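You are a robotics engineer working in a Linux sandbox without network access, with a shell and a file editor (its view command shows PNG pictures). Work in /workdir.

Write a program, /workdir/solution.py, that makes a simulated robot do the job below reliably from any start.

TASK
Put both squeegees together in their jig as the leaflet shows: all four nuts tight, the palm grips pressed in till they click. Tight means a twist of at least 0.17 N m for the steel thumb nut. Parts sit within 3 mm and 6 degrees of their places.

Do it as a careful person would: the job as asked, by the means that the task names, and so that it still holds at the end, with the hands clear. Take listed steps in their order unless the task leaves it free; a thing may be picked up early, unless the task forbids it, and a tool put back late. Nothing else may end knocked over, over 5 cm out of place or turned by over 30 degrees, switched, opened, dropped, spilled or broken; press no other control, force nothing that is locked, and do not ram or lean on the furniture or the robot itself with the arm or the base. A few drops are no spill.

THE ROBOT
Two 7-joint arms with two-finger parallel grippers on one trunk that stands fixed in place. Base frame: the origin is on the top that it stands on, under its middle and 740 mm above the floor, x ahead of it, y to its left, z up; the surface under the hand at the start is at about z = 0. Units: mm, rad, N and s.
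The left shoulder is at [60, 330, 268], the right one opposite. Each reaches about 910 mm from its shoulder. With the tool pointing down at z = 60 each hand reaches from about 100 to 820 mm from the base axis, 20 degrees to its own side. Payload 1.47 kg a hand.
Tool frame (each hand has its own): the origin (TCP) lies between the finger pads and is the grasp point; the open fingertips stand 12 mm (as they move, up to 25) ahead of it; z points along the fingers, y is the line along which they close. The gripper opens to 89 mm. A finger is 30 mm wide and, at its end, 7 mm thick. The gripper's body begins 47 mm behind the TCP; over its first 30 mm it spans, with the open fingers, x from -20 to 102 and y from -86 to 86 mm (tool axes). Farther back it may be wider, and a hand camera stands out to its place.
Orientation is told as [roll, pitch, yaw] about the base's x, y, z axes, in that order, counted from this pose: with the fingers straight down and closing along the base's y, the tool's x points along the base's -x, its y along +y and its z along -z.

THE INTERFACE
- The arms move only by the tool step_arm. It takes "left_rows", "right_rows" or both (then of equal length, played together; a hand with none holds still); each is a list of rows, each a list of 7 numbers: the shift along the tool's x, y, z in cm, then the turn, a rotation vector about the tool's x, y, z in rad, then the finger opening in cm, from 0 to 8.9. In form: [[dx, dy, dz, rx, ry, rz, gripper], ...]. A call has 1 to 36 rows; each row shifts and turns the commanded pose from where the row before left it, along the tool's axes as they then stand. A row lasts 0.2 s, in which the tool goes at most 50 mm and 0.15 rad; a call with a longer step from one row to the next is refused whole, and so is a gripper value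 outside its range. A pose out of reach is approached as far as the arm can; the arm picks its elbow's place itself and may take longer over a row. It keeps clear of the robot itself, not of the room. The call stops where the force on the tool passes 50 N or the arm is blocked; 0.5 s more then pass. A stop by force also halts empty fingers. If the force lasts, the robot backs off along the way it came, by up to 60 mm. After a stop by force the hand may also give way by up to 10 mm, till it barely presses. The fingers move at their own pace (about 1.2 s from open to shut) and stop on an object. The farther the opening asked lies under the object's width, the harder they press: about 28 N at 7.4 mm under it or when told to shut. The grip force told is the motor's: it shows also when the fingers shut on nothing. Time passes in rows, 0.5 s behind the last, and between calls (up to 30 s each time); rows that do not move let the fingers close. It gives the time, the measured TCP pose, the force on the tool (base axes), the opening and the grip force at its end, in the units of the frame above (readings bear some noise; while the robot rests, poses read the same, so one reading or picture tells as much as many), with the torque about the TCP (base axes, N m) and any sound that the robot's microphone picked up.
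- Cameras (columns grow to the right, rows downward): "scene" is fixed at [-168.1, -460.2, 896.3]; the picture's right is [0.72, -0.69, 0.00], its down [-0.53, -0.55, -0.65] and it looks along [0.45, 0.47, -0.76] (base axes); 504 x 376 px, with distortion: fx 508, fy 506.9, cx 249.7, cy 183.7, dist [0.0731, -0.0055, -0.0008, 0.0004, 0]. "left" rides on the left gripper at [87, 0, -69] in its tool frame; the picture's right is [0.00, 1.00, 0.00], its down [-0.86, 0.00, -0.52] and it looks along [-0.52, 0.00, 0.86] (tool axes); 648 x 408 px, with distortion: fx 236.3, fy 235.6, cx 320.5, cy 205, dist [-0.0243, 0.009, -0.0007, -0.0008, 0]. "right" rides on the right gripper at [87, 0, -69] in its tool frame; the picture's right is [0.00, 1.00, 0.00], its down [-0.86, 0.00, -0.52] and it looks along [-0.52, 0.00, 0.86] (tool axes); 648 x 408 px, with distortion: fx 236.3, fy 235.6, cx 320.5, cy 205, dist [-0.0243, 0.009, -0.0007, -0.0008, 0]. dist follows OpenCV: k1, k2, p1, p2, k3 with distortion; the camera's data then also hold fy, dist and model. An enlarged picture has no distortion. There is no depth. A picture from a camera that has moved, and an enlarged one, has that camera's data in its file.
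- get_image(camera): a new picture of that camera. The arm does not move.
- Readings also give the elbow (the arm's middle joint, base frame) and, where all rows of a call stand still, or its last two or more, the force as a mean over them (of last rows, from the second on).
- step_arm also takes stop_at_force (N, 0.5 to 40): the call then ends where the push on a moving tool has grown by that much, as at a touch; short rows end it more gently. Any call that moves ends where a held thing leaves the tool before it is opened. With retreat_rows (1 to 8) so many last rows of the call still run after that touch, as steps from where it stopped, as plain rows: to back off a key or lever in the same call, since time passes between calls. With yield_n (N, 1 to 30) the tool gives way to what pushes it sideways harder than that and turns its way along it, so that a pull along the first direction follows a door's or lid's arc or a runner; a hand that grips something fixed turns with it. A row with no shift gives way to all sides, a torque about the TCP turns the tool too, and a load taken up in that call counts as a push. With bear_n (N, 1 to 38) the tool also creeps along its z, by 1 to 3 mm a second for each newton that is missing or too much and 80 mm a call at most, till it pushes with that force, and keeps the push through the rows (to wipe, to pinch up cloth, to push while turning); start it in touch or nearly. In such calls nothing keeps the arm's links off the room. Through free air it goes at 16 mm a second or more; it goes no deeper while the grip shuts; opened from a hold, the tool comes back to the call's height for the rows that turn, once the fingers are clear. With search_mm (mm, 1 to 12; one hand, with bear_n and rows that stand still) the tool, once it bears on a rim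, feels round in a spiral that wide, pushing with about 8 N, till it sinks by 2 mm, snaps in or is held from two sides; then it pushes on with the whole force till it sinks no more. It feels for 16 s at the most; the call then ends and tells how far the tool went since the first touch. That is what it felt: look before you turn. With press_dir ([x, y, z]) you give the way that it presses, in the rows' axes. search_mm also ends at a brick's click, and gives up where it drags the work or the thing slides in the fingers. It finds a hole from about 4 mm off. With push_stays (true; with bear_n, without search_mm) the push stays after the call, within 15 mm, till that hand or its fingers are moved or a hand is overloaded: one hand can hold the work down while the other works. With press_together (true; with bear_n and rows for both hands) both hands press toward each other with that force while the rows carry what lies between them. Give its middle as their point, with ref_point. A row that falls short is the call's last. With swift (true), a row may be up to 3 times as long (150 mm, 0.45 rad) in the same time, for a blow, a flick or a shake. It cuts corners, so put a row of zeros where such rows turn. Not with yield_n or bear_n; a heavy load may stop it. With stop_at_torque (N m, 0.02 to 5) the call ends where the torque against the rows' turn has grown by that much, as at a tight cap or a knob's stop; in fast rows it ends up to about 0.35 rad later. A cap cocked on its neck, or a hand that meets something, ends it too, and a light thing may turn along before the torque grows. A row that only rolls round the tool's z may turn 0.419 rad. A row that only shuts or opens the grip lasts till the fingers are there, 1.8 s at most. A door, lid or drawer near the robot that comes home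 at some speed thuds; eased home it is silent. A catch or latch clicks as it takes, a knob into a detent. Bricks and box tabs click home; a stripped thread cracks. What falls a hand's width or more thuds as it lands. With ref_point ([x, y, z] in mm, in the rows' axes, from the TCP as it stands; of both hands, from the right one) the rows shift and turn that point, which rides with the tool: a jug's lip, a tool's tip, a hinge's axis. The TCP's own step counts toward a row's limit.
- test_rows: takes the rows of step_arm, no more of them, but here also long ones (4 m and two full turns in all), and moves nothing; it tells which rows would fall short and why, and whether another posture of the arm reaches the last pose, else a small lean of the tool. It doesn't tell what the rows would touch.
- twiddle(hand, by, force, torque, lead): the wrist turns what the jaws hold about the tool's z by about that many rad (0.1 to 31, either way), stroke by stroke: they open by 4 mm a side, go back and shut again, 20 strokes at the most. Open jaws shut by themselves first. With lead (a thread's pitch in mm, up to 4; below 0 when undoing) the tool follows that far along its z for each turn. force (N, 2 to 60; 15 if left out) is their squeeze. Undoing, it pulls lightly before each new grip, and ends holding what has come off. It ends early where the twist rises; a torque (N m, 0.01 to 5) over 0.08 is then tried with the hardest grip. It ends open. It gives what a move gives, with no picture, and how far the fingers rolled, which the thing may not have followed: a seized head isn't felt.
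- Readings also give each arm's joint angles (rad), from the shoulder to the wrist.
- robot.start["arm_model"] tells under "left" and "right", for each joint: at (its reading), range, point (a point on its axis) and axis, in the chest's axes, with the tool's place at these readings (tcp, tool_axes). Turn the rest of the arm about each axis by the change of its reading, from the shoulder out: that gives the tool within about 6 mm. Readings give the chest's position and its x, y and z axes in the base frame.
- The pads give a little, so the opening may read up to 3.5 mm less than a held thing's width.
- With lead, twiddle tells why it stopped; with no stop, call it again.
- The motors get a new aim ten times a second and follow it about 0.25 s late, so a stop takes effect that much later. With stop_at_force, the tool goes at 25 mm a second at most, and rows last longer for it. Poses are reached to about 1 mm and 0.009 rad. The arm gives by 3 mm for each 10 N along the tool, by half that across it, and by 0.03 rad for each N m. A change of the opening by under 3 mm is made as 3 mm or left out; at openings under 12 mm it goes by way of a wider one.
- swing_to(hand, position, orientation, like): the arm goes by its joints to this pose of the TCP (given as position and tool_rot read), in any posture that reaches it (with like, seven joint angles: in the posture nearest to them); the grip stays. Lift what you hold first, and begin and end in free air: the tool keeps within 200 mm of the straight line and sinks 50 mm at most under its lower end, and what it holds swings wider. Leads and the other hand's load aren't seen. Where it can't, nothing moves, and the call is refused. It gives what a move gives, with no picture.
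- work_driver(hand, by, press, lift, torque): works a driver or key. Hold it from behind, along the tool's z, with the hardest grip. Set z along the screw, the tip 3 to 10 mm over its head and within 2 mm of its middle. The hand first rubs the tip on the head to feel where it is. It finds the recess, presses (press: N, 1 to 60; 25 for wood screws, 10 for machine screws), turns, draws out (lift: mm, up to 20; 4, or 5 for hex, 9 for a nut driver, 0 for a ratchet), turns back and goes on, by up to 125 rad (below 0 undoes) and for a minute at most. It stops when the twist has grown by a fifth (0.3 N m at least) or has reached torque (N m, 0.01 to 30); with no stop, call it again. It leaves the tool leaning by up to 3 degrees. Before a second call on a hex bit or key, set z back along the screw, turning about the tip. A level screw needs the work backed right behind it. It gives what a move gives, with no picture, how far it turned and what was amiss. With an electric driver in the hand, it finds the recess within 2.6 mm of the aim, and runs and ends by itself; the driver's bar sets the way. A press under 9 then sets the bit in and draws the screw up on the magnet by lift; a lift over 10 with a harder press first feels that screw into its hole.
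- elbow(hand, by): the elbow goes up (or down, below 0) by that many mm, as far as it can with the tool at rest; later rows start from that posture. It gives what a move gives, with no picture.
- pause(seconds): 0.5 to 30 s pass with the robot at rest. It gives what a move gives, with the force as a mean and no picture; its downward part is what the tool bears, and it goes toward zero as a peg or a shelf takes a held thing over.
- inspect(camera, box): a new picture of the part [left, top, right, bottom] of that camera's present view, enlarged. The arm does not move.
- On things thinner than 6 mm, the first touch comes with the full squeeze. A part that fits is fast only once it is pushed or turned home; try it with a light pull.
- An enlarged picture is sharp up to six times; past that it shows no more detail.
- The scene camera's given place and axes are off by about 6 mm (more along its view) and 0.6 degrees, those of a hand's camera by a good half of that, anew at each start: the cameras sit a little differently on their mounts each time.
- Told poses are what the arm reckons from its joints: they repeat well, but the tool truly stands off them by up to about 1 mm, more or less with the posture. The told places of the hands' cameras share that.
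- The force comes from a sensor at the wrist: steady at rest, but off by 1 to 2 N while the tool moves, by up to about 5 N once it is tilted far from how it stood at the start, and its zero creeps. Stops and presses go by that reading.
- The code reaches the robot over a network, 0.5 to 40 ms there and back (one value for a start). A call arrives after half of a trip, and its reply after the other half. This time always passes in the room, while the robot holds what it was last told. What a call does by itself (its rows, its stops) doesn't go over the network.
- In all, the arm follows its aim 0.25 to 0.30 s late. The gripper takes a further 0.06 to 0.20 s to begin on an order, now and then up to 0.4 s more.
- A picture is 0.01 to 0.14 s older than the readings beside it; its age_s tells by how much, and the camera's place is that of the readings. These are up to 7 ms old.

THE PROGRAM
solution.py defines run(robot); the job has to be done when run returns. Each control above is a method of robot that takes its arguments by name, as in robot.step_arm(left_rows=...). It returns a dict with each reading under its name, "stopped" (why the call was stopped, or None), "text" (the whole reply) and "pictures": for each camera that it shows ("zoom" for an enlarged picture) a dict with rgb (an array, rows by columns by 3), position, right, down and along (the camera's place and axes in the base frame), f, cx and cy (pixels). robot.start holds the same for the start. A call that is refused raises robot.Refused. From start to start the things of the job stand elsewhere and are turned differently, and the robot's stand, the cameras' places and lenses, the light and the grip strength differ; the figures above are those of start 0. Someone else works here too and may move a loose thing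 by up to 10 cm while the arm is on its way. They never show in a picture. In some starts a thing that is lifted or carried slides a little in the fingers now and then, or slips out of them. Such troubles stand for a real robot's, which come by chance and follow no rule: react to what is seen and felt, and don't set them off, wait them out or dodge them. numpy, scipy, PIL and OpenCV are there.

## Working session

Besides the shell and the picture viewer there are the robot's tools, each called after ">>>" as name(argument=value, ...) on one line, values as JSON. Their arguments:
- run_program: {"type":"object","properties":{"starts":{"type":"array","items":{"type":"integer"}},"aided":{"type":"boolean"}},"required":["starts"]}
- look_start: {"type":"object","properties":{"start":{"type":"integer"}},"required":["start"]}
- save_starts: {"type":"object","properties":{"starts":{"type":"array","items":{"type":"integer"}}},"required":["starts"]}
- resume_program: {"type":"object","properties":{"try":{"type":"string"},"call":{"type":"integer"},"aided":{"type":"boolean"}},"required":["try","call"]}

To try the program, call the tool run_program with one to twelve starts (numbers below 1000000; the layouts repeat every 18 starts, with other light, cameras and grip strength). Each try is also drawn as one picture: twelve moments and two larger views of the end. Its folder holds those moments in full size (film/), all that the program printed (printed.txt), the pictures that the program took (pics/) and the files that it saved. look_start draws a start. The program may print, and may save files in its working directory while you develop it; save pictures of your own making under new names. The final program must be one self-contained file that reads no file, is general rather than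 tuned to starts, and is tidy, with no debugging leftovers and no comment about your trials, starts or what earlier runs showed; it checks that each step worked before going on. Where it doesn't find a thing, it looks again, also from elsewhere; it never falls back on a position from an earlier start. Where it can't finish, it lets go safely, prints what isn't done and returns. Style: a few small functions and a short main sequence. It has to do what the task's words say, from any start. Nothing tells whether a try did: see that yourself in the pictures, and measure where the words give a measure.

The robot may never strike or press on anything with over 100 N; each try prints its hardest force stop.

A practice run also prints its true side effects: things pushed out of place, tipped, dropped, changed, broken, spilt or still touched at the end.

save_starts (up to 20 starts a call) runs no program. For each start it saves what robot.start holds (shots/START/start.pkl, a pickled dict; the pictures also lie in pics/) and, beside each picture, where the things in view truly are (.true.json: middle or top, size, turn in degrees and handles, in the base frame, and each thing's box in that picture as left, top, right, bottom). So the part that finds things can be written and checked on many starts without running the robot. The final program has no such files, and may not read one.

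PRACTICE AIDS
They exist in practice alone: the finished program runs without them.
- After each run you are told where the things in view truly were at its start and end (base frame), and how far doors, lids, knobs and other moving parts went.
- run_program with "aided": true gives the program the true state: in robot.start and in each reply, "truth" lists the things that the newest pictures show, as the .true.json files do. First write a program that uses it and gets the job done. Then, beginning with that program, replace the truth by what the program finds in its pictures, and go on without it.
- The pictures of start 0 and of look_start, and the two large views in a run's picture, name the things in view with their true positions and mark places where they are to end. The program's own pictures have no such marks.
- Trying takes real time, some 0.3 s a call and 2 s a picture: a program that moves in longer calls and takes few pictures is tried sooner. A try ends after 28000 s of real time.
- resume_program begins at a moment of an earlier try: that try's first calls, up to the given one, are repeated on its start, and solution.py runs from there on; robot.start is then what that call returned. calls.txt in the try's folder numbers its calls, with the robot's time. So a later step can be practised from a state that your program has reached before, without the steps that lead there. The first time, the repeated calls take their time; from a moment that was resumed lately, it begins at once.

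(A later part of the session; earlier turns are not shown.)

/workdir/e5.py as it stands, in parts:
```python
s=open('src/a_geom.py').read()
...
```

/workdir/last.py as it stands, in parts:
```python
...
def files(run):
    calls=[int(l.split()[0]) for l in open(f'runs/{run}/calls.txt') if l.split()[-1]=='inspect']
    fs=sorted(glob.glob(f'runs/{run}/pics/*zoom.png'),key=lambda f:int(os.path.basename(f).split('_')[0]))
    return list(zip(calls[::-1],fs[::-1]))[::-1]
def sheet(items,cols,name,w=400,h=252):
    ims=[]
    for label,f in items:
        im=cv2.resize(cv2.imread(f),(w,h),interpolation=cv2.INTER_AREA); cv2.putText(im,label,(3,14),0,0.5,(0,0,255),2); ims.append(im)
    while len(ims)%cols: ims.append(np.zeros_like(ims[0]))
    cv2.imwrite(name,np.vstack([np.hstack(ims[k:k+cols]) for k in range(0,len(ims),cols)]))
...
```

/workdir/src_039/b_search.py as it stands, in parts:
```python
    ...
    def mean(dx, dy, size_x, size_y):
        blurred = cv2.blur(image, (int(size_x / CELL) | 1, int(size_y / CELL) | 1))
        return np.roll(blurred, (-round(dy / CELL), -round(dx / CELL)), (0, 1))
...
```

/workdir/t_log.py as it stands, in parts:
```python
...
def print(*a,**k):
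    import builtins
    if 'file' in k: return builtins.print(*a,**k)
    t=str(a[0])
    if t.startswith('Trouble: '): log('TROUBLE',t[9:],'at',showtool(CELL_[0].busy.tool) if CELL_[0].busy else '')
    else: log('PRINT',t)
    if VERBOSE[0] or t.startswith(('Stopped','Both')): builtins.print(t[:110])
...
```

```bash
cd /workdir && cat src/e_plan.py src/f_main.py
```

```text
# ---------------------------------------------------------------- choosing the arm and the grasp

# tool is in the thing's frame, rest is the thing's pose when set aside. A rough hold lets it turn in the fingers.
Hold = namedtuple("Hold", "cost tool width rest rough", defaults=(np.eye(4), False))
Place = namedtuple("Place", "cost frame tool seat")
Move = namedtuple("Move", "arm hold opening pick puts")
Slide = namedtuple("Slide", "cost arm tool shift on_top")
# Of the things that can be turned over between the pads: the turn that brings y to the line of the fingers,
# their width along it, their corners across it (half breadth, height), and the heights at which the pads may bear.
Profile = namedtuple("Profile", "frame width corners bulk")
PROFILES = {NUT: Profile(np.eye(4), 23, ((8.4, 0), (11.5, 6), (11.5, NUT_HEIGHT)), (6, NUT_HEIGHT)),
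            PALM_GRIP: Profile(flat([0, 0, 0], -np.pi / 2), 80, ((13, 0), (13, 16)), (2, 14))}
FINGER_ROOM = 14.0


def pads_at(point, width, yaw, pitch, along=None):
    """The tool's pose with the pads over the point, and their lowest corner at its height.
    along is the place across the pads that meets the thing."""
    tool, tip = tool_pose([0, 0, 0], yaw, pitch), tip_reach(width)
    along = np.clip(-25 * pitch, -9, 9) if along is None else along
    offset = carry(tool, [along, 0, tip - 4])
    offset[2] = carry(tool, [-15 * np.sign(pitch), 0, tip])[2]
    return shifted(tool, point - offset)


def at_rest(profile, slant):
    """The pose in which the profile touches the ground at this slant, with its bulk over the origin."""
    lowest = min(z * np.cos(slant) - half * np.sin(slant) for half, z in profile.corners)
    return pose([-np.mean(profile.bulk) * np.sin(slant), 0, -lowest], spin([0, slant, 0]))


def turning_hold(profile, slant, turn, yaw, pitch):
    """The best place on the pads for a thing that is taken at this slant, and set down with so much less of it."""
    tip, rest, found = tip_reach(profile.width), at_rest(profile, slant - turn), []
    for along in range(-12, 13, 3):
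        tool = inv(at_rest(profile, slant)) @ pads_at([0, 0, 2.5], profile.width, yaw, pitch, along)
        bulk = carry(inv(tool), np.outer(np.linspace(*profile.bulk, 13), UP))
        on_pads = np.clip(np.minimum(15 - np.abs(bulk[:, 0]), tip - bulk[:, 2]) / 3, 0, 1).mean()
        drop = max(0, -carry(rest @ tool, [[-15, 0, tip], [15, 0, tip]])[:, 2].min())
        found.append(Hold(12 * (1 - on_pads) + drop, profile.frame @ tool, profile.width, rest @ inv(profile.frame)))
    return min(found, key=lambda hold: hold.cost)


def small_holds(thing):
    """The ways to take a small thing aside. One that isn't upright is to be turned towards that."""
    profile, slant = PROFILES[thing.kind], slant_of(thing.frame)
    if slant < 0.6:
        width = profile.width
        return [Hold(cost, profile.frame @ pads_at([0, 0, 8 + 6 * pitch], width, 0, pitch, along), width)
                for cost, pitch, along in ((0, 0, 0), (1.5, -0.3, 7), (2.5, -0.5, 10), (3.5, -0.7, 13), (8, -0.7, 20))]
    found = []
    for low, yaw, turn in itertools.product((0, -0.17, -0.35, -0.52, -0.7), (0, np.pi), (min(slant - 0.36, 1.2), 0)):
        hold = turning_hold(profile, slant, turn, yaw, low if yaw else low + turn)
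        found.append(hold._replace(cost=hold.cost + 5 * low ** 2 + 5 * (low + turn) ** 2 + 30 * (turn == 0)))
    rest = at_rest(profile, slant)
    return found + [Hold(45, inv(rest) @ pads_at([0, 0, 2.5], profile.width, yaw, -0.7), profile.width, rest, True)
                    for yaw in np.radians(range(0, 360, 15)) if thing.kind is NUT]


def plate_holds(thing):
    """The ways to take a leaning or hemmed-in plate aside: by both its edges, or by the faces of the upper one."""
    (length, width, height), found = thing.kind.size, []
    outline = np.mgrid[0:0:1j, -width / 2:width / 2:49j, 0:height:2j].reshape(3, -1).T
    for roll in (0, 0.3, 0.55, 1.0, 1.3, np.pi / 2):
        for axes in spin([roll, 0, 0]), spin([-roll, 0, 0]):
            _, across, up = (outline @ axes).T
            pinch = roll > 0.8
            tips = up.max() - 0.4 * width if pinch else up.min() + 0.33 * height * np.cos(roll)
            low, high = across[up > tips].min(), across[up > tips].max()
            rest = pose(UP * 24 * np.sin(roll), spin(turn_of(axes) * (0.6 * pinch / max(roll, 0.1) - 1)))
            for x, yaw in itertools.product((0, -length / 4, length / 4, 18 - length / 2, length / 2 - 18), (0, np.pi)):
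                tool = pose(axes=axes) @ pads_at([x, (low + high) / 2, tips], high - low, yaw, 0)
                lean = slant_of(thing.frame @ tool @ pose(axes=FINGERS_DOWN))
                cost = abs(x) / 25 + 2 * pinch + 4 * abs(np.sin(2 * roll)) + 6 * lean ** 2
                found += [Hold(cost, tool, high - low, rest, True)] * int(lean < 0.75)
    return found


def other_holds(thing):
    return small_holds(thing) if thing.kind.small else plate_holds(thing) if thing.kind in PLATES else []


def exact_holds(thing):
    """The ways to take a thing so that it can go straight into its seat."""
    y, height, width = thing.kind.hold
    places = [(0, 0, 0)] if thing.kind is NUT else itertools.product((0, -22, 22), (0, np.pi), (0, -0.35, 0.35))
    return [Hold(abs(x) / 20 + 10 * abs(pitch), pads_at([x, y, height], width, yaw, pitch), width)
            for x, yaw, pitch in places if slant_of(thing.frame) < 0.6]


def equals(kind, frame):
    """The poses that differ from this one only by a turn that the thing doesn't show."""
    count = 12 if kind is NUT and stands(frame) else 2 if kind.reversible else 1
    return [frame @ flat([0, 0, 0], 2 * np.pi * k / count) for k in range(count)]


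def shelves(cell, kind, rest):
    """The places at which a thing can be set aside in this pose, for a change of grasp."""
    spots = [frame @ pose([x, 0, 0]) for frame in cell.clearings for x in ((-85, 85) if kind.small else (0,))]
    free = [spot for spot in spots
            if all(np.linalg.norm(guess.middle() - spot[:3, 3]) > 55 for guess in cell.guesses if guess.score > 0.7)]
    return [(spot @ flat([0, 0, 0], turn) @ rest, 0, None)
            for spot in free for turn in np.radians(range(0, 360, 30 if kind.small else 180))]


def likeness(tool, other):
    """2 for nearly the same pose, 1 where it differs only by a turn about the fingers' length, else 0."""
    alike = np.linalg.norm(tool[:3, 3] - other[:3, 3]) < 12 and tool[:3, 2] @ other[:3, 2] > 0.99
    return alike * (1 + (tool[:3, 0] @ other[:3, 0] > 0.99))


def has_room(cell, balls, tool):
    over_table = carry(tool, balls[:, :3])[:, 2] - 1.1 * balls[:, 3]
    return over_table.min() > -1.5 and gap(balls, tool, cell.leaflet + cell.assembly) > 0.5


def foot_gap(cell, balls, tool):
    """The least distance between the hand, without the wrist, and the arms' feet."""
    middles = carry(tool, balls[:-1, :3])[:, :2]
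    return min((np.linalg.norm(middles - arm.shoulder, axis=1) - balls[:-1, 3]).min() for arm in cell.arms) - FOOT


def ranked(cell, arm, hold, opening, places):
    """The places (a pose, a height above it, and a seat) at which the hand has room with this hold, the best first."""
    balls, found = hand_balls(opening), []
    for frame, height, seat in places:
        tool = shifted(frame @ hold.tool, UP * height)
        cost = arm.effort(tool)
        if cost < np.inf and all(has_room(cell, balls, shifted(tool, UP * lift)) for lift in (0, 8, 16)):
            near = [guess for guess in cell.guesses if guess.score > 0.6
                    and np.linalg.norm(guess.middle() - tool[:3, 3]) < 250]
            cost += 0.5 * max(0, 10 - gap(balls, tool, near)) + 0.7 * max(0, 5 - gap(balls, tool, cell.assembly))
            cost += 0.2 * max(0, 15 - gap(balls, tool, cell.leaflet)) + 0.3 * max(0, 10 - foot_gap(cell, balls, tool))
            cost += 4 * sum(likeness(tool, bad) for bad in cell.bad_grasps)
            found.append(Place(cost, frame, tool, seat))
    return sorted(found, key=lambda place: place.cost)


def best_move(cell, thing, choices, limit):
    """The easiest move of the thing that an arm can make, or None. choices gives for each hold
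    the places to which it may go; limit is the most that the pick may cost."""
    options, sources = [], [(frame, 0, None) for frame in equals(thing.kind, thing.frame)]
    for arm, (hold, places), room in itertools.product(cell.arms, choices, (FINGER_ROOM, 7)):
        opening = min(89, hold.width + room)
        picks = [pick for pick in ranked(cell, arm, hold, opening, sources) if pick.cost < limit]
        puts = ranked(cell, arm, hold, min(89, hold.width + FINGER_ROOM), places) if picks else []
        for pick in picks[:3] if puts else []:
            cost = hold.cost + pick.cost + puts[0].cost + 0.3 * (arm is not cell.busy) + 3 * (room < FINGER_ROOM)
            options.append((cost, Move(arm, hold, opening, pick, puts)))
    for _, move in sorted(options, key=lambda option: option[0]):
        if cell.way(move.arm, move.pick.tool) and any(cell.way(move.arm, put.tool) for put in move.puts[:6]):
            return move
    return None


def plan(cell, thing, seats):
    """A move that takes the thing to one of the seats, or else to a place where it lies handier, or None."""
    kind = thing.kind
    if kind is NUT and stands(thing.frame):     # one of its grasps is to lie straight towards the nearer arm's foot
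        outward = min((thing.middle() - [*arm.shoulder, 0] for arm in cell.arms), key=np.linalg.norm)
        x, y, _ = outward @ thing.frame[:3, :3]
        thing.frame = thing.frame @ flat([0, 0, 0], np.arctan2(y, x))
    places = [(frame, seat.entry, seat) for seat in seats for frame in equals(kind, seat.frame())]
    direct = [(hold, places) for hold in exact_holds(thing)]
    aside = [(hold, shelves(cell, kind, hold.rest)) for hold in other_holds(thing)]
    moves = (best_move(cell, thing, choices, limit) for limit in (7, 14) for choices in (direct, aside))
    return next(filter(None, moves), None)


def free_shifts(cell, thing):
    """The shifts in which nothing known blocks the thing, each with how well it brings that into the open."""
    kind, half, jig = thing.kind, thing.kind.size / 2, cell.assembly[0]
    skin = carry(thing.frame, UP * half[2] + (kind.shape.edges[::2, :3] - UP * half[2]) * (1 - 1.5 / half)) + UP
    holds = (exact_holds(thing) + other_holds(thing))[::1 + (kind is not NUT)]
    fingers = [(hand_balls(hold.width + FINGER_ROOM), frame @ hold.tool)
               for frame in equals(kind, thing.frame)[:6] for hold in sorted(holds, key=lambda hold: hold.cost)[:12]]
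    inside = lambda shift: sum((part.kind.shape.distance(carry(inv(part.frame), skin + shift)) == 0).sum()
                               for part in cell.leaflet + cell.assembly)
    touching = inside(0)
    for angle in heading(thing.frame) + np.radians(range(0, 360, 30)):
        shifts = np.outer(range(4, 101, 4), spin(UP * angle)[:, 0])
        for shift in list(itertools.takewhile(lambda shift: inside(shift) < touching + 3, shifts))[6::6]:
            room = max([min(8, gap(balls, shifted(tool, shift), cell.assembly)) for balls, tool in fingers], default=0)
            yield shift, room + 0.03 * shift @ unit(thing.middle() - jig.middle()) - 0.04 * np.linalg.norm(shift)


def slides(cell, thing):
    """The ways to slide a thing with shut fingers, from behind it or with their tips on its top, the best first."""
    reach = lambda way: np.min(thing.kind.size / 2 / (np.abs(way @ thing.frame[:3, :3]) + 1e-6))
    middle, balls, found = thing.middle(), hand_balls(0), []
    for (shift, merit), turn in itertools.product(free_shifts(cell, thing), np.arange(4) * np.pi / 2):
        way, yaw = unit(shift), heading(thing.frame) + turn
        behind = middle - way * (reach(way) + np.abs(way @ spin(UP * yaw)) @ [15, 7, 0] + 4)
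        for tips, on_top in (behind - UP * 1.5, False), (behind + UP * 2, False), (middle + UP * reach(UP), True):
            tool = tool_pose(tips + UP * tip_reach(0), yaw)
            worn = sum(np.linalg.norm(at - middle) < 10 and old.on_top == on_top and unit(old.shift) @ way > 0.7
                       for at, old in cell.slid)
            if all(has_room(cell, balls, shifted(tool, shift * k / 4)) for k in range(5)):
                found += [Slide(arm.effort(tool) + 8 * worn + 5 * on_top * slant_of(thing.frame) - merit,
                                arm, tool, shift, on_top) for arm in cell.arms if arm.effort(tool) < np.inf]
    return sorted(found, key=lambda slide: slide.cost)


# ---------------------------------------------------------------- moving parts

TIGHT = 0.26    # N m, with a margin over what is asked
TRIES = 12      # for each part


class Seat:
    """Where a part belongs, in the frame of the thing that takes it. It first meets that thing at entry
    (mm above its place), and is surely caught by it below caught. finish makes it fast."""

    def __init__(self, kind, base, at, entry, caught, finish=None):
        self.kind, self.base, self.at = kind, base, at
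        self.entry, self.caught, self.finish = entry, caught, finish
        self.part, self.done = None, False
        self.jammed = False     # whether its part is to be taken out again, not pressed once more

    def frame(self):
        return self.base.frame @ pose(self.at)

    def has(self, thing, height, slant):
        """Whether the thing lies in this seat, no higher than height above its place and no more aslant."""
        off = min((pose_change(self.frame(), frame) for frame in equals(self.kind, thing.frame)),
                  key=lambda change: abs(change[5]))
        askew = self.kind is not NUT and abs(off[5]) > 0.07
        return np.linalg.norm(off[:2]) < 2.7 and -3 < off[2] < height and slant_of(thing.frame) < slant and not askew

    def is_home(self, thing):
        """Whether the thing is right down in this seat. A holder with one end on the pocket's wall hardly
        slants, so a hint of that is enough to have it taken out again."""
        return self.has(thing, 2.7, 0.01 if self.base.kind is JIG and self.jammed else 0.04)


def approach(cell, thing, move):
    """Brings the open fingers over the thing and takes a last look at where it lies. Returns the grasp."""
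    arm, kind = move.arm, thing.kind
    cell.go(arm, arm.above(move.pick.tool, 45))
    arm.grip(move.opening)
    view = arm.view(thing.corners(12))
    frame, score = fit(kind.shape, move.pick.frame, [view], 4, lying_play(0.3, 0.002), cell.solids())
    if score < 0.5:
        raise Trouble(f"the {kind.name} is no longer where it was")
    thing.frame = pose(frame[:3, 3], move.pick.frame[:3, :3]) if kind is NUT and stands(frame) else frame
    return thing.frame @ move.hold.tool


def pick(cell, arm, thing, hold, grasp):
    """Takes hold of the thing and lifts it."""
    kind = thing.kind
    cell.bad_grasps.append(grasp)
    arm.home_in(arm.above(grasp, 40))
    if arm.lower_to(grasp[2, 3], 3, arm.way_up(grasp)):
        if arm.tool[2, 3] > grasp[2, 3] + min(5.5, kind.size[2] / 3):
            raise Trouble(f"something is in the way of the fingers at the {kind.name}")
        arm.move(shifted(arm.aim, UP * 1.2))
    arm.hold = hold
    arm.grip(0)
    if not arm.holds():
        arm.grip(max(arm.width, hold.width) + 7)
        raise Trouble(f"the fingers missed the {kind.name}")
    cell.bad_grasps.pop()
    arm.load = Thing(kind, inv(arm.tool) @ thing.frame)
    arm.rise()


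def set_down(cell, arm, thing, frame):
    """Puts the load down gently at this pose."""
    put = frame @ inv(arm.load.frame)
    cell.go(arm, shifted(put, UP * 25))
    arm.lower_to(put[2, 3] - 20)
    arm.let_go(thing)
    arm.rise()


def sight_seat(cell, arm, seat, turn):
    """Looks past the load at its seat, from beside it, and corrects where both are thought to be."""
    base, views = seat.base, []
    over = arm.raised(seat.frame() @ turn @ inv(arm.load.frame))
    for side in (-55, 55, -25, 25, 0):
        if len(views) < 2 and cell.visit(arm, arm.raised(over @ pose([-25, side, 0]))):
            views.append(arm.view(np.vstack([base.corners(5), carry(arm.tool, arm.load.corners(8))])))
    if not cell.correct(base, views):
        raise Trouble(f"the {base.kind.name} is not where it was")


def insert(cell, arm, thing, seat, goal):
    """Lowers the load into its seat till that has caught it, and lets go. What does not go into
    a shallow seat is at last left on its rim, where it lies level for a new grasp."""
    turn, load = inv(seat.frame()) @ goal, arm.load
    for twist, enough in ((0, seat.caught), (0.008, seat.caught), (-0.008, seat.caught + 5 * (seat.entry < 6))):
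        put = lambda: seat.frame() @ turn @ flat([0, 0, 0], twist) @ inv(load.frame)
        sight_seat(cell, arm, seat, turn)
        cell.go(arm, shifted(put(), UP * (seat.entry + 20)))
        arm.view(carry(arm.tool, load.corners(8)))
        arm.home_in(shifted(put(), UP * (seat.entry + 8)))
        arm.lower_to(put()[2, 3] - 3)
        if seat.kind is NUT or seat.base.kind is JIG or arm.tool[2, 3] > put()[2, 3] + seat.caught - 1:
            arm.press(10, arm.still(5), search_mm=4)
        if arm.tool[2, 3] < put()[2, 3] + enough:
            arm.move(shifted(arm.aim, UP * 0.5))
            return arm.let_go(thing)
        arm.rise()
    raise Trouble(f"the {seat.kind.name} does not go into its place")


def push(cell, arm, seat, point, force):
    """Bears on a point of the part's top with shut fingers. Returns how high the part then is over its place."""
    arm.rise()
    arm.grip(0)
    tool = tool_pose(carry(seat.frame(), [*point, seat.kind.size[2] + tip_reach(0)]), arm.yaw())
    cell.go(arm, shifted(tool, UP * (seat.entry + 12)))
    if arm.lower_to(tool[2, 3] - 3):
        arm.press(force, arm.still(10))
    height = arm.tool[2, 3] - tool[2, 3]
    arm.rise()
    return height


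def push_down(cell, arm, seat):
    """Pushes a rubber or a strip down its studs."""
    return any(abs(push(cell, arm, seat, (x, STUD_Y - seat.at[1]), 10)) < 2.5 for x in (0, -18, 18))


def press_till_click(cell, arm, seat):
    """Presses a palm grip in, till it is down and has clicked."""
    return any(abs(push(cell, arm, seat, (x, 0), 38)) < 5 and cell.heard_click() for x in (0, -12, 12))


def tighten(cell, arm, seat):
    """Screws the nut down, with the hand upright over the stud, till the twist has twice risen to TIGHT."""
    nut = at_height(seat.part.frame, max(seat.part.frame[2, 3], seat.frame()[2, 3] + 1))
    arm.home_in(pads_at(nut[:3, 3] + UP * NUT.hold[1], NUT.hold[2], arm.yaw(), 0))
    stops = 0
    for _ in range(9):
        stopped = arm.twist(3 if stops else 31, TIGHT)
        stops = stops + 1 if "rose to the torque" in stopped else 0
        if stops == 2 or "hold nothing" in stopped:
            break
    return stops == 2


def seen_in_place(cell, seat):
    """Whether the pictures show the seat's part in its place. If so, they tell just where it lies."""
    kind, place = seat.kind, seat.frame()
    views = cell.look(Thing(kind, place), 12)
    frame, score = fit(kind.shape, place, views, 4, lying_play(3, 0.03), cell.solids()) if views else (place, 0)
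    seen = Thing(kind, levelled(kind, frame), score)
    if not (seat.is_home(seen) and (score > 0.5 or all_coloured(seen, views, cell.solids()))):
        return False
    seat.part = Thing(kind, laid_flat(seen.frame, place[2, 3]), score)
    return True


def hover(cell, thing):
    """Brings open fingers over a part that lies in its seat already."""
    tools = [tool_pose(thing.middle() + UP * 55, heading(thing.frame) + turn) for turn in (0, np.pi)]
    for arm, tool in sorted(itertools.product(cell.arms, tools), key=lambda way: way[0].effort(way[1])):
        if cell.visit(arm, tool):
            return arm.grip(thing.kind.hold[2] + FINGER_ROOM)
    raise Trouble(f"no arm reaches the {thing.kind.name}")


def slide_free(cell, thing):
    """Slides a thing that the fingers don't get round into the open."""
    for slide in slides(cell, thing)[:40]:
        _, arm, tool, shift, on_top = slide
        if cell.visit(arm, shifted(tool, UP * 30), [tool, shifted(tool, shift)]):
            cell.slid.append((thing.middle(), slide))
            arm.grip(0)
            if arm.lower_to(tool[2, 3] - 10 * on_top) == on_top:
                arm.sweep(shift + 4 * unit(shift), on_top)
                thing.frame = shifted(thing.frame, (arm.tool - tool)[:3, 3] * [0.7, 0.7, 0])
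            thing.score = LEFT_THERE
            return arm.rise()
    raise Trouble(f"no arm can take the {thing.kind.name} to its place")


def fetch(cell, thing, move):
    """Moves the thing into a seat, or to where it can be grasped better. Returns the seat, if any."""
    arm, grasp = move.arm, approach(cell, thing, move)
    pick(cell, arm, thing, move.hold, grasp)
    put = next((put for put in move.puts if cell.way(arm, put.tool)), None)
    if put is None:
        cell.bad_grasps.append(grasp)
        raise Trouble(f"the {arm.side} arm finds no way with the {thing.kind.name}")
    if put.seat:
        insert(cell, arm, thing, put.seat, put.frame)
    else:
        set_down(cell, arm, thing, put.frame)
    return put.seat


def seat_of(cell, thing, seats):
    """The seat that has caught the thing already, or None."""
    for seat in seats:
        if np.linalg.norm((thing.frame - seat.frame())[:2, 3]) < 10:
            cell.correct(seat.base, cell.look(seat.base, 5), [thing.solid()])
            return seat if seat.has(thing, seat.caught + 0.5, 0.2) else None
    return None


def make_fast(cell, thing, seat):
    """Pushes, screws or presses home the thing that the seat has caught, and checks it."""
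    arm, seat.part = cell.busy, thing
    seat.jammed = not (seat.kind.small or seat.jammed)
    fast = seat.finish is None or seat.finish(cell, arm, seat)
    arm.rise()
    seat.done = fast and (seat.kind is PALM_GRIP or seen_in_place(cell, seat))
    if not seat.done:
        raise Trouble(f"the {seat.kind.name} is not fast in its place")
    cell.assembly.append(seat.part)
    cell.filled.append(seat)


def bring(cell, thing, seats):
    """Takes the thing a step further: into a seat, where it is made fast, or to a handier place."""
    seat = seat_of(cell, thing, seats)
    stays = seat and (not seat.jammed or seat.is_home(thing))
    move = None if stays else plan(cell, thing, seats)
    if move:
        seat = fetch(cell, thing, move)
    elif seat:
        hover(cell, thing)
    else:
        slide_free(cell, thing)
    if seat:
        make_fast(cell, thing, seat)


def tried(step, *arguments):
    """Takes the step, and tells whether it worked out."""
    try:
        step(*arguments)
    except Trouble as trouble:
        print(f"Trouble: {trouble}")
        return False
    return True


def recover(cell, thing, seats):
    """After a mishap: puts the thing back if it is still held, or else notes where it left the hand.
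    If a seat didn't take it, the jig may have moved."""
    arm, kind = cell.busy, thing.kind
    held = arm.load and arm.holds()
    if held and tried(arm.rise):
        tried(set_down, cell, arm, thing, thing.frame)
    if arm.load:
        if arm.holds():
            tried(arm.lower_to, 0, 3)
        arm.let_go(thing)
        frames = [laid_flat(thing.frame, z) for z in range(8, 60, 3)]
        thing.frame = min(frames, key=lambda frame: sunk(Thing(kind, frame), cell.solids()))
    arm.rise()
    if held or any(seat.part is thing for seat in seats):
        cell.follow_jig()


def fill(cell, *seats):
    """Puts a part into each of these seats, which are all of one kind."""
    kind, tries, places = seats[0].kind, 0, []
    while seats:
        if tries == TRIES:
            raise Trouble(f"the {kind.name} could not be fitted")
        thing = cell.find(kind, places + [seat.frame() for seat in seats])
        if not tried(bring, cell, thing, seats):
            tried(recover, cell, thing, seats)
        if any(seat.done for seat in seats):
            seats, tries, places = [seat for seat in seats if not seat.done], 0, []
            continue
        tries, places = tries + 1, [thing.frame]
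        if tries % 4 == 0 and thing.score != LEFT_THERE:
            cell.guesses = []
        else:
            cell.guesses.append(Thing(kind, thing.frame, max(thing.score, HANDLED)))


# ---------------------------------------------------------------- the job

def assemble(cell):
    cell.get_ready()
    jig = Thing(JIG, laid_flat(cell.find(JIG).frame, 0))
    cell.assembly.append(jig)
    pockets = {size: Seat(HOLDERS[size], jig, (0, POCKET_Y[size], JIG_TOP), 5, 3.5) for size in ("long", "short")}
    for pocket in pockets.values():
        fill(cell, pocket)
    holders = {size: pocket.part for size, pocket in pockets.items()}
    for size, holder in holders.items():
        fill(cell, Seat(RUBBERS[size], holder, (0, STUD_Y - 9, LIP), 27, 22, push_down))
    for size, holder in holders.items():
        fill(cell, Seat(STRIPS[size], holder, (0, STUD_Y, LIP + 9), 18, 13, push_down))
    fill(cell, *[Seat(NUT, holder, (x, STUD_Y, LIP + 17), 10, 8.7, tighten)
                 for size, holder in holders.items() for x in stud_xs(LENGTHS[size])])
    cell.heard_click()
    fill(cell, *[Seat(PALM_GRIP, holder, (0, SOCKET_Y, BLOCK), 4, 3.3, press_till_click)
                 for holder in holders.values()])


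def not_done(cell):
    """The parts that are not in their places yet."""
    wanted = [*HOLDERS.values(), *RUBBERS.values(), *STRIPS.values(), *[NUT] * 4, *[PALM_GRIP] * 2]
    for part in cell.assembly[1:]:
        wanted.remove(part.kind)
    return ", ".join(kind.name for kind in wanted)


def run(robot):
    cell = Cell(robot)
    try:
        assemble(cell)
        print("Both squeegees are put together.")
    except Trouble as trouble:
        print(f"Stopped, since {trouble}. Not fitted: {not_done(cell)}.")
    tried(cell.use, None)
```

```bash
cd /workdir && cat > expo.py <<'E'
import glob, numpy as np, cv2, os, re
rows=[]
def sat(p):
    im=cv2.imread(p)
    return (im.min(2)>=250).mean(), np.median(im)
for d in sorted(glob.glob('shots/*'), key=lambda s:int(s.split('/')[1])):
    r=[]
    for c in ('left','right','scene'):
        f=glob.glob(f'{d}/pics/*{c}.png')
        r.append(sat(f[0]) if f else (np.nan,np.nan))
    print(d, ' '.join(f'{a:.2f}/{b:3.0f}' for a,b in r))
E
python3 expo.py; ls runs | tail -14; ls runs/039_start1097 runs/039_start1097/pics
```

```text
shots/0 0.00/ 90 0.03/ 94 0.00/ 95
shots/1 0.01/126 0.00/ 89 0.00/ 73
shots/2 0.00/111 0.00/ 79 0.00/ 86
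shots/3 0.06/103 0.00/ 73 0.00/ 92
shots/4 0.00/ 95 0.00/ 70 0.04/ 90
shots/5 0.07/ 98 0.00/ 77 0.05/100
shots/6 0.00/ 91 0.02/ 91 0.08/101
shots/7 0.07/120 0.04/ 78 0.00/ 90
shots/8 0.00/ 94 0.05/121 0.00/ 91
shots/9 0.00/ 87 0.00/ 73 0.02/100
shots/10 0.02/124 0.03/102 0.03/103
shots/11 0.01/ 96 0.00/ 58 0.03/ 84
shots/12 0.00/ 96 0.00/ 68 0.00/ 91
shots/13 0.00/ 88 0.00/ 84 0.01/106
shots/14 0.00/102 0.04/115 0.03/ 96
shots/15 0.06/ 91 0.00/ 78 0.00/ 78
shots/16 0.01/108 0.00/ 68 0.00/106
shots/17 0.00/ 89 0.03/ 81 0.00/ 83
shots/35 0.00/ 77 0.03/ 84 0.01/ 83
shots/53 0.00/ 93 0.03/103 0.00/ 83
shots/71 0.05/127 0.04/113 0.10/123
shots/89 0.01/114 0.02/ 86 0.00/ 82
shots/107 0.07/103 0.02/ 88 0.03/ 94
shots/125 0.00/ 91 0.03/ 85 0.05/109
shots/143 0.00/100 0.02/ 85 0.00/103
shots/161 0.00/ 89 0.06/113 0.00/ 83
shots/179 0.00/104 0.00/ 77 0.14/113
shots/215 0.00/ 90 0.01/ 80 0.04/ 90
shots/233 0.07/133 0.00/ 97 0.04/107
shots/251 0.00/ 80 0.03/ 91 0.04/ 87
shots/269 0.00/ 86 0.01/ 88 0.04/108
shots/287 0.07/122 0.00/ 84 0.00/ 97
shots/305 0.00/108 0.00/ 77 0.09/112
shots/323 0.00/ 86 0.02/ 84 0.00/ 77
shots/341 0.05/117 0.00/ 90 0.05/ 99
shots/359 0.00/102 0.02/ 94 0.00/ 95
shots/1097 0.06/122 0.64/255 0.12/ 99
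038_start8
038_start9
039_start1080
039_start1081
039_start1082
039_start1083
039_start1084
039_start1085
039_start1087
039_start1088
039_start1089
039_start1093
039_start1095
039_start1097
runs/039_start1097:
calls.txt
film
film.png
pics
printed.txt
solution.py

runs/039_start1097/pics:
000_left.json
000_left.png
000_right.json
000_right.png
000_scene.json
000_scene.png
015_zoom.json
015_zoom.png
019_zoom.json
019_zoom.png
022_zoom.json
022_zoom.png
026_zoom.json
026_zoom.png
032_zoom.json
032_zoom.png
036_zoom.json
036_zoom.png
040_zoom.json
040_zoom.png
043_zoom.json
043_zoom.png
050_zoom.json
050_zoom.png
053_zoom.json
053_zoom.png
057_zoom.json
057_zoom.png
060_zoom.json
060_zoom.png
066_zoom.json
066_zoom.png
069_zoom.json
069_zoom.png
073_zoom.json
073_zoom.png
076_zoom.json
076_zoom.png
083_zoom.json
083_zoom.png
086_zoom.json
086_zoom.png
090_zoom.json
090_zoom.png
093_zoom.json
093_zoom.png
099_zoom.json
099_zoom.png
102_zoom.json
102_zoom.png
106_zoom.json
106_zoom.png
109_zoom.json
109_zoom.png
115_zoom.json
115_zoom.png
119_zoom.json
119_zoom.png
122_zoom.json
122_zoom.png
127_zoom.json
127_zoom.png
132_zoom.json
132_zoom.png
136_zoom.json
136_zoom.png
139_zoom.json
139_zoom.png
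143_zoom.json
143_zoom.png
149_zoom.json
149_zoom.png
154_zoom.json
154_zoom.png
157_zoom.json
157_zoom.png
160_zoom.json
160_zoom.png
166_zoom.json
166_zoom.png
169_zoom.json
169_zoom.png
172_zoom.json
172_zoom.png
176_zoom.json
176_zoom.png
```

>>> save_starts(starts=[2000,2001,2002,2003,2004,2005,2006,2007,2008,2009,2010,2011,2012,2013,2014,2015,2016,2017,2018,2019])

```text
shots/2000: start.pkl, pics/000_scene.true.json, pics/000_right.true.json, pics/000_left.true.json
shots/2001: start.pkl, pics/000_scene.true.json, pics/000_right.true.json, pics/000_left.true.json
shots/2002: start.pkl, pics/000_scene.true.json, pics/000_right.true.json, pics/000_left.true.json
shots/2003: start.pkl, pics/000_scene.true.json, pics/000_right.true.json, pics/000_left.true.json
shots/2004: start.pkl, pics/000_scene.true.json, pics/000_right.true.json, pics/000_left.true.json
shots/2005: start.pkl, pics/000_scene.true.json, pics/000_right.true.json, pics/000_left.true.json
shots/2006: start.pkl, pics/000_scene.true.json, pics/000_right.true.json, pics/000_left.true.json
shots/2007: start.pkl, pics/000_scene.true.json, pics/000_right.true.json, pics/000_left.true.json
shots/2008: start.pkl, pics/000_scene.true.json, pics/000_right.true.json, pics/000_left.true.json
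shots/2009: start.pkl, pics/000_scene.true.json, pics/000_right.true.json, pics/000_left.true.json
shots/2010: start.pkl, pics/000_scene.true.json, pics/000_right.true.json, pics/000_left.true.json
shots/2011: start.pkl, pics/000_scene.true.json, pics/000_right.true.json, pics/000_left.true.json
shots/2012: start.pkl, pics/000_scene.true.json, pics/000_right.true.json, pics/000_left.true.json
shots/2013: start.pkl, pics/000_scene.true.json, pics/000_right.true.json, pics/000_left.true.json
shots/2014: start.pkl, pics/000_scene.true.json, pics/000_right.true.json, pics/000_left.true.json
shots/2015: start.pkl, pics/000_scene.true.json, pics/000_right.true.json, pics/000_left.true.json
shots/2016: start.pkl, pics/000_scene.true.json, pics/000_right.true.json, pics/000_left.true.json
shots/2017: start.pkl, pics/000_scene.true.json, pics/000_right.true.json, pics/000_left.true.json
shots/2018: start.pkl, pics/000_scene.true.json, pics/000_right.true.json, pics/000_left.true.json
shots/2019: start.pkl, pics/000_scene.true.json, pics/000_right.true.json, pics/000_left.true.json
```

View /workdir/shots/1097/pics/000_right.png

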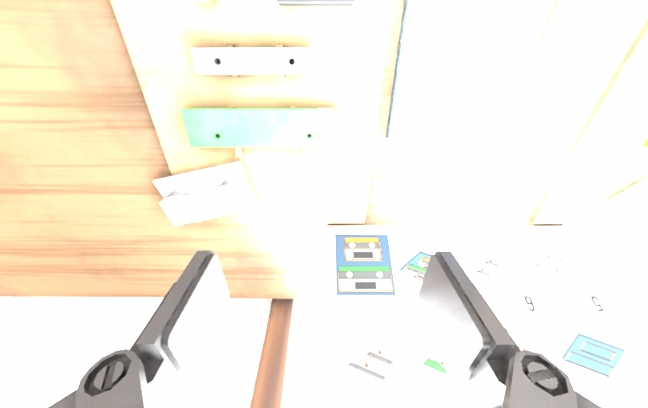

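>>> save_starts(starts=[2020,2021,2022,2023,2024,2025,2026,2027,2028,2029,2030,2031,2032,2033,2034,2035,2036,2037,2038,2039])

```text
shots/2020: start.pkl, pics/000_scene.true.json, pics/000_right.true.json, pics/000_left.true.json
shots/2021: start.pkl, pics/000_scene.true.json, pics/000_right.true.json, pics/000_left.true.json
shots/2022: start.pkl, pics/000_scene.true.json, pics/000_right.true.json, pics/000_left.true.json
shots/2023: start.pkl, pics/000_scene.true.json, pics/000_right.true.json, pics/000_left.true.json
shots/2024: start.pkl, pics/000_scene.true.json, pics/000_right.true.json, pics/000_left.true.json
shots/2025: start.pkl, pics/000_scene.true.json, pics/000_right.true.json, pics/000_left.true.json
shots/2026: start.pkl, pics/000_scene.true.json, pics/000_right.true.json, pics/000_left.true.json
shots/2027: start.pkl, pics/000_scene.true.json, pics/000_right.true.json, pics/000_left.true.json
shots/2028: start.pkl, pics/000_scene.true.json, pics/000_right.true.json, pics/000_left.true.json
shots/2029: start.pkl, pics/000_scene.true.json, pics/000_right.true.json, pics/000_left.true.json
shots/2030: start.pkl, pics/000_scene.true.json, pics/000_right.true.json, pics/000_left.true.json
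shots/2031: start.pkl, pics/000_scene.true.json, pics/000_right.true.json, pics/000_left.true.json
shots/2032: start.pkl, pics/000_scene.true.json, pics/000_right.true.json, pics/000_left.true.json
shots/2033: start.pkl, pics/000_scene.true.json, pics/000_right.true.json, pics/000_left.true.json
shots/2034: start.pkl, pics/000_scene.true.json, pics/000_right.true.json, pics/000_left.true.json
shots/2035: start.pkl, pics/000_scene.true.json, pics/000_right.true.json, pics/000_left.true.json
shots/2036: start.pkl, pics/000_scene.true.json, pics/000_right.true.json, pics/000_left.true.json
shots/2037: start.pkl, pics/000_scene.true.json, pics/000_right.true.json, pics/000_left.true.json
shots/2038: start.pkl, pics/000_scene.true.json, pics/000_right.true.json, pics/000_left.true.json
shots/2039: start.pkl, pics/000_scene.true.json, pics/000_right.true.json, pics/000_left.true.json
```

>>> save_starts(starts=[2040,2041,2042,2043,2044,2045,2046,2047,2048,2049,2050,2051,2052,2053,2054,2055,2056,2057,2058,2059])

```text
shots/2040: start.pkl, pics/000_scene.true.json, pics/000_right.true.json, pics/000_left.true.json
shots/2041: start.pkl, pics/000_scene.true.json, pics/000_right.true.json, pics/000_left.true.json
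shots/2042: start.pkl, pics/000_scene.true.json, pics/000_right.true.json, pics/000_left.true.json
shots/2043: start.pkl, pics/000_scene.true.json, pics/000_right.true.json, pics/000_left.true.json
shots/2044: start.pkl, pics/000_scene.true.json, pics/000_right.true.json, pics/000_left.true.json
shots/2045: start.pkl, pics/000_scene.true.json, pics/000_right.true.json, pics/000_left.true.json
shots/2046: start.pkl, pics/000_scene.true.json, pics/000_right.true.json, pics/000_left.true.json
shots/2047: start.pkl, pics/000_scene.true.json, pics/000_right.true.json, pics/000_left.true.json
shots/2048: start.pkl, pics/000_scene.true.json, pics/000_right.true.json, pics/000_left.true.json
shots/2049: start.pkl, pics/000_scene.true.json, pics/000_right.true.json, pics/000_left.true.json
shots/2050: start.pkl, pics/000_scene.true.json, pics/000_right.true.json, pics/000_left.true.json
shots/2051: start.pkl, pics/000_scene.true.json, pics/000_right.true.json, pics/000_left.true.json
shots/2052: start.pkl, pics/000_scene.true.json, pics/000_right.true.json, pics/000_left.true.json
shots/2053: start.pkl, pics/000_scene.true.json, pics/000_right.true.json, pics/000_left.true.json
shots/2054: start.pkl, pics/000_scene.true.json, pics/000_right.true.json, pics/000_left.true.json
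shots/2055: start.pkl, pics/000_scene.true.json, pics/000_right.true.json, pics/000_left.true.json
shots/2056: start.pkl, pics/000_scene.true.json, pics/000_right.true.json, pics/000_left.true.json
shots/2057: start.pkl, pics/000_scene.true.json, pics/000_right.true.json, pics/000_left.true.json
shots/2058: start.pkl, pics/000_scene.true.json, pics/000_right.true.json, pics/000_left.true.json
shots/2059: start.pkl, pics/000_scene.true.json, pics/000_right.true.json, pics/000_left.true.json
```

>>> save_starts(starts=[2060,2061,2062,2063,2064,2065,2066,2067,2068,2069,2070,2071,2072,2073,2074,2075,2076,2077,2078,2079])

```text
shots/2060: start.pkl, pics/000_scene.true.json, pics/000_right.true.json, pics/000_left.true.json
shots/2061: start.pkl, pics/000_scene.true.json, pics/000_right.true.json, pics/000_left.true.json
shots/2062: start.pkl, pics/000_scene.true.json, pics/000_right.true.json, pics/000_left.true.json
shots/2063: start.pkl, pics/000_scene.true.json, pics/000_right.true.json, pics/000_left.true.json
shots/2064: start.pkl, pics/000_scene.true.json, pics/000_right.true.json, pics/000_left.true.json
shots/2065: start.pkl, pics/000_scene.true.json, pics/000_right.true.json, pics/000_left.true.json
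shots/2066: start.pkl, pics/000_scene.true.json, pics/000_right.true.json, pics/000_left.true.json
shots/2067: start.pkl, pics/000_scene.true.json, pics/000_right.true.json, pics/000_left.true.json
shots/2068: start.pkl, pics/000_scene.true.json, pics/000_right.true.json, pics/000_left.true.json
shots/2069: start.pkl, pics/000_scene.true.json, pics/000_right.true.json, pics/000_left.true.json
shots/2070: start.pkl, pics/000_scene.true.json, pics/000_right.true.json, pics/000_left.true.json
shots/2071: start.pkl, pics/000_scene.true.json, pics/000_right.true.json, pics/000_left.true.json
shots/2072: start.pkl, pics/000_scene.true.json, pics/000_right.true.json, pics/000_left.true.json
shots/2073: start.pkl, pics/000_scene.true.json, pics/000_right.true.json, pics/000_left.true.json
shots/2074: start.pkl, pics/000_scene.true.json, pics/000_right.true.json, pics/000_left.true.json
shots/2075: start.pkl, pics/000_scene.true.json, pics/000_right.true.json, pics/000_left.true.json
shots/2076: start.pkl, pics/000_scene.true.json, pics/000_right.true.json, pics/000_left.true.json
shots/2077: start.pkl, pics/000_scene.true.json, pics/000_right.true.json, pics/000_left.true.json
shots/2078: start.pkl, pics/000_scene.true.json, pics/000_right.true.json, pics/000_left.true.json
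shots/2079: start.pkl, pics/000_scene.true.json, pics/000_right.true.json, pics/000_left.true.json
```

>>> save_starts(starts=[2080,2081,2082,2083,2084,2085,2086,2087,2088,2089,2090,2091,2092,2093,2094,2095,2096,2097,2098,2099])

```text
shots/2080: start.pkl, pics/000_scene.true.json, pics/000_right.true.json, pics/000_left.true.json
shots/2081: start.pkl, pics/000_scene.true.json, pics/000_right.true.json, pics/000_left.true.json
shots/2082: start.pkl, pics/000_scene.true.json, pics/000_right.true.json, pics/000_left.true.json
shots/2083: start.pkl, pics/000_scene.true.json, pics/000_right.true.json, pics/000_left.true.json
shots/2084: start.pkl, pics/000_scene.true.json, pics/000_right.true.json, pics/000_left.true.json
shots/2085: start.pkl, pics/000_scene.true.json, pics/000_right.true.json, pics/000_left.true.json
shots/2086: start.pkl, pics/000_scene.true.json, pics/000_right.true.json, pics/000_left.true.json
shots/2087: start.pkl, pics/000_scene.true.json, pics/000_right.true.json, pics/000_left.true.json
shots/2088: start.pkl, pics/000_scene.true.json, pics/000_right.true.json, pics/000_left.true.json
shots/2089: start.pkl, pics/000_scene.true.json, pics/000_right.true.json, pics/000_left.true.json
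shots/2090: start.pkl, pics/000_scene.true.json, pics/000_right.true.json, pics/000_left.true.json
shots/2091: start.pkl, pics/000_scene.true.json, pics/000_right.true.json, pics/000_left.true.json
shots/2092: start.pkl, pics/000_scene.true.json, pics/000_right.true.json, pics/000_left.true.json
shots/2093: start.pkl, pics/000_scene.true.json, pics/000_right.true.json, pics/000_left.true.json
shots/2094: start.pkl, pics/000_scene.true.json, pics/000_right.true.json, pics/000_left.true.json
shots/2095: start.pkl, pics/000_scene.true.json, pics/000_right.true.json, pics/000_left.true.json
shots/2096: start.pkl, pics/000_scene.true.json, pics/000_right.true.json, pics/000_left.true.json
shots/2097: start.pkl, pics/000_scene.true.json, pics/000_right.true.json, pics/000_left.true.json
shots/2098: start.pkl, pics/000_scene.true.json, pics/000_right.true.json, pics/000_left.true.json
shots/2099: start.pkl, pics/000_scene.true.json, pics/000_right.true.json, pics/000_left.true.json
```

```bash
cd /workdir && cat > expo.py <<'E'
import glob, numpy as np, cv2, os, re
def sat(p):
    im=cv2.imread(p)
    return (im.min(2)>=250).mean(), np.median(im)
rows=[]
for d in glob.glob('shots/*')+glob.glob('runs/*'):
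    s=int(re.findall(r'(\d+)$',d)[0]) if re.findall(r'(\d+)$',d) else None
    for c in ('left','right'):
        f=glob.glob(f'{d}/pics/000_{c}.png')
        if f and s is not None: rows.append((s,c,*sat(f[0]),d))
seen={}
for r in rows:
    if r[:2] not in seen or r[4].startswith('shots'): seen[r[:2]]=r
rows=sorted(seen.values(), key=lambda r:-r[3])
print(len(rows),'cameras', len({r[0] for r in rows}),'starts')
for r in rows[:14]: print(r)
print('darkest'); 
for r in rows[-6:]: print(r)
E
python3 expo.py
```

```text
416 cameras 208 starts
(1097, 'right', np.float64(0.6387262466715081), np.float64(255.0), 'shots/1097')
(2010, 'left', np.float64(0.025844983054950376), np.float64(141.0), 'shots/2010')
(233, 'left', np.float64(0.06943687969014767), np.float64(133.0), 'shots/233')
(731, 'left', np.float64(0.053490377632534496), np.float64(133.0), 'runs/035_start731')
(2037, 'left', np.float64(0.05381566206729605), np.float64(131.0), 'shots/2037')
(2024, 'left', np.float64(0.0627723311546841), np.float64(129.0), 'shots/2024')
(1080, 'left', np.float64(0.051387375938029535), np.float64(129.0), 'runs/039_start1080')
(2035, 'left', np.float64(0.08829959452916969), np.float64(128.0), 'shots/2035')
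(71, 'left', np.float64(0.05491255144032922), np.float64(127.0), 'shots/71')
(2015, 'left', np.float64(0.07343106995884774), np.float64(127.0), 'shots/2015')
(1, 'left', np.float64(0.0073491587993221984), np.float64(126.0), 'shots/1')
(917, 'left', np.float64(0.07669147906076011), np.float64(126.0), 'runs/036_start917')
(728, 'right', np.float64(0.02868554829339143), np.float64(125.0), 'runs/035_start728')
(2031, 'left', np.float64(0.057635862987170175), np.float64(124.0), 'shots/2031')
darkest
(2045, 'right', np.float64(0.0), np.float64(60.0), 'shots/2045')
(2018, 'right', np.float64(0.00025341926894214477), np.float64(59.0), 'shots/2018')
(2081, 'right', np.float64(0.0), np.float64(59.0), 'shots/2081')
(11, 'right', np.float64(0.0), np.float64(58.0), 'shots/11')
(2013, 'right', np.float64(0.0), np.float64(57.0), 'shots/2013')
(2099, 'right', np.float64(0.0), np.float64(49.0), 'shots/2099')
```

```bash
cd /workdir && cmp solution.py sol_039.py && echo "solution.py is sol_039"; cat last.py; cat runs/039_start1087/printed.txt; wc -l runs/039_start1087/calls.txt; grep -n twiddle runs/039_start1087/calls.txt; ls runs/039_start1087/film
```

```text
solution.py is sol_039
import glob,os,sys,cv2,numpy as np
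def files(run):
    calls=[int(l.split()[0]) for l in open(f'runs/{run}/calls.txt') if l.split()[-1]=='inspect']
    fs=sorted(glob.glob(f'runs/{run}/pics/*zoom.png'),key=lambda f:int(os.path.basename(f).split('_')[0]))
    return list(zip(calls[::-1],fs[::-1]))[::-1]
def sheet(items,cols,name,w=400,h=252):
    ims=[]
    for label,f in items:
        im=cv2.resize(cv2.imread(f),(w,h),interpolation=cv2.INTER_AREA); cv2.putText(im,label,(3,14),0,0.5,(0,0,255),2); ims.append(im)
    while len(ims)%cols: ims.append(np.zeros_like(ims[0]))
    cv2.imwrite(name,np.vstack([np.hstack(ims[k:k+cols]) for k in range(0,len(ims),cols)]))
if __name__=='__main__':
    runs=sorted(d[5:] for d in glob.glob(f'runs/{sys.argv[1]}_*'))
    sheet([(r,files(r)[-2][1]) for r in runs],3,'v/m1.png',460,290)
Trouble: the right arm does not get down far enough
Both squeegees are put together.
780 runs/039_start1087/calls.txt
443:443 689.1 s twiddle
444:444 748.5 s twiddle
445:445 790.9 s twiddle
446:446 804.5 s twiddle
508:508 949.8 s twiddle
509:509 1010.1 s twiddle
510:510 1034.3 s twiddle
511:511 1045.8 s twiddle
575:575 1199.6 s twiddle
576:576 1259.1 s twiddle
577:577 1294.0 s twiddle
578:578 1305.8 s twiddle
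642:642 1462.2 s twiddle
643:643 1521.6 s twiddle
644:644 1545.8 s twiddle
645:645 1557.1 s twiddle
00_0s.png
01_43s.png
02_106s.png
03_156s.png
04_222s.png
05_366s.png
06_509s.png
07_833s.png
08_1010s.png
09_1200s.png
10_1546s.png
11_1770s.png
```

View /workdir/runs/039_start1087/film.png

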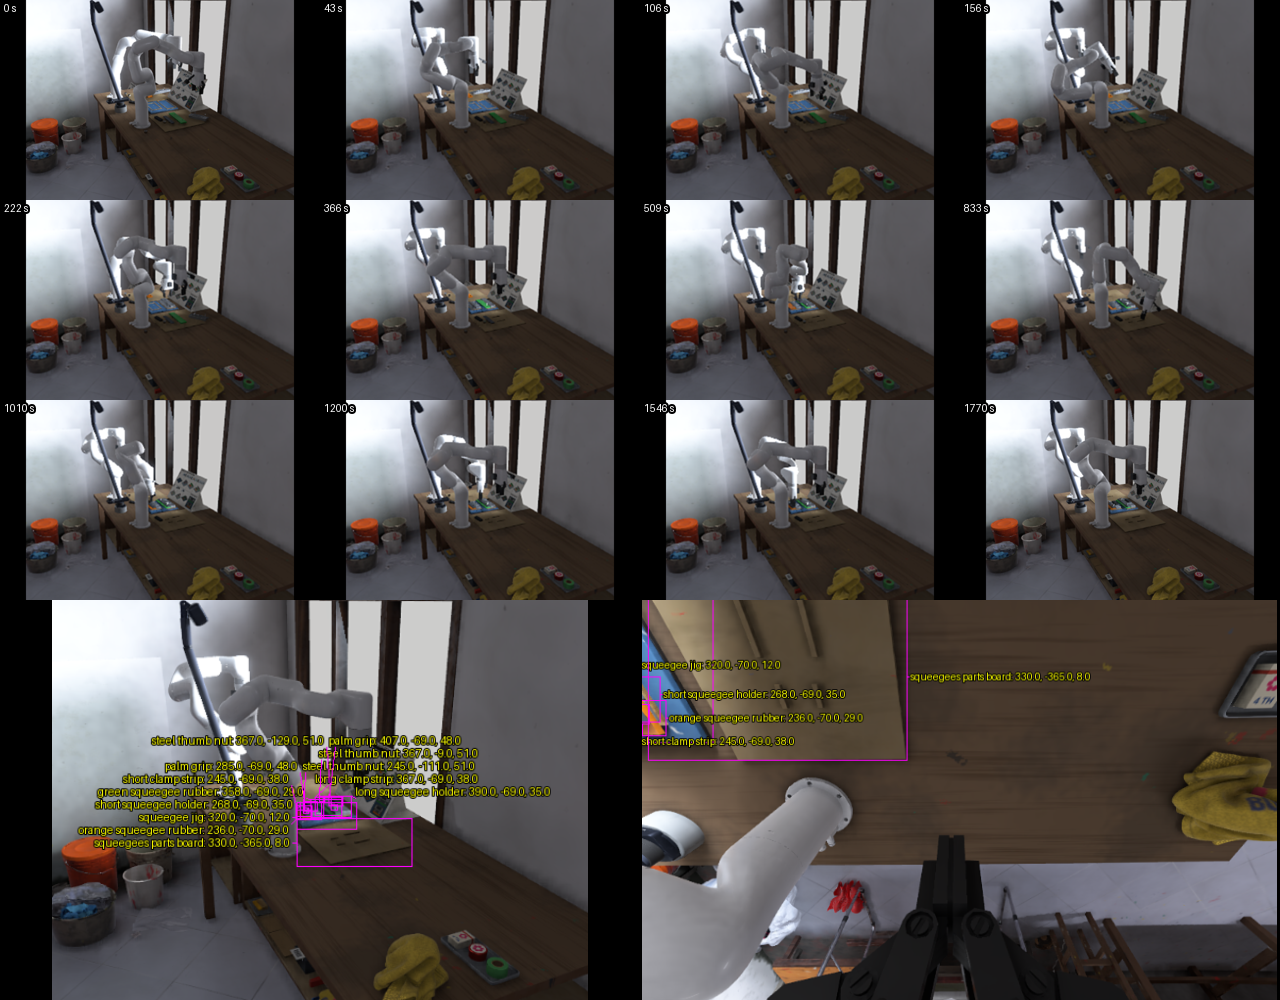

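```bash
cd /workdir && python3 - <<'E'
from last import *
fs=files('039_start1087')
sel=[(str(c),f) for c,f in fs if c>645]
print([s[0] for s in sel])
sheet(sel[:16],4,'v/m1.png',400,252)
E
```

```text
['649', '651', '656', '658', '665', '671', '673', '679', '692', '694', '700', '711', '714', '718', '739', '741', '748', '759', '762', '765']
```

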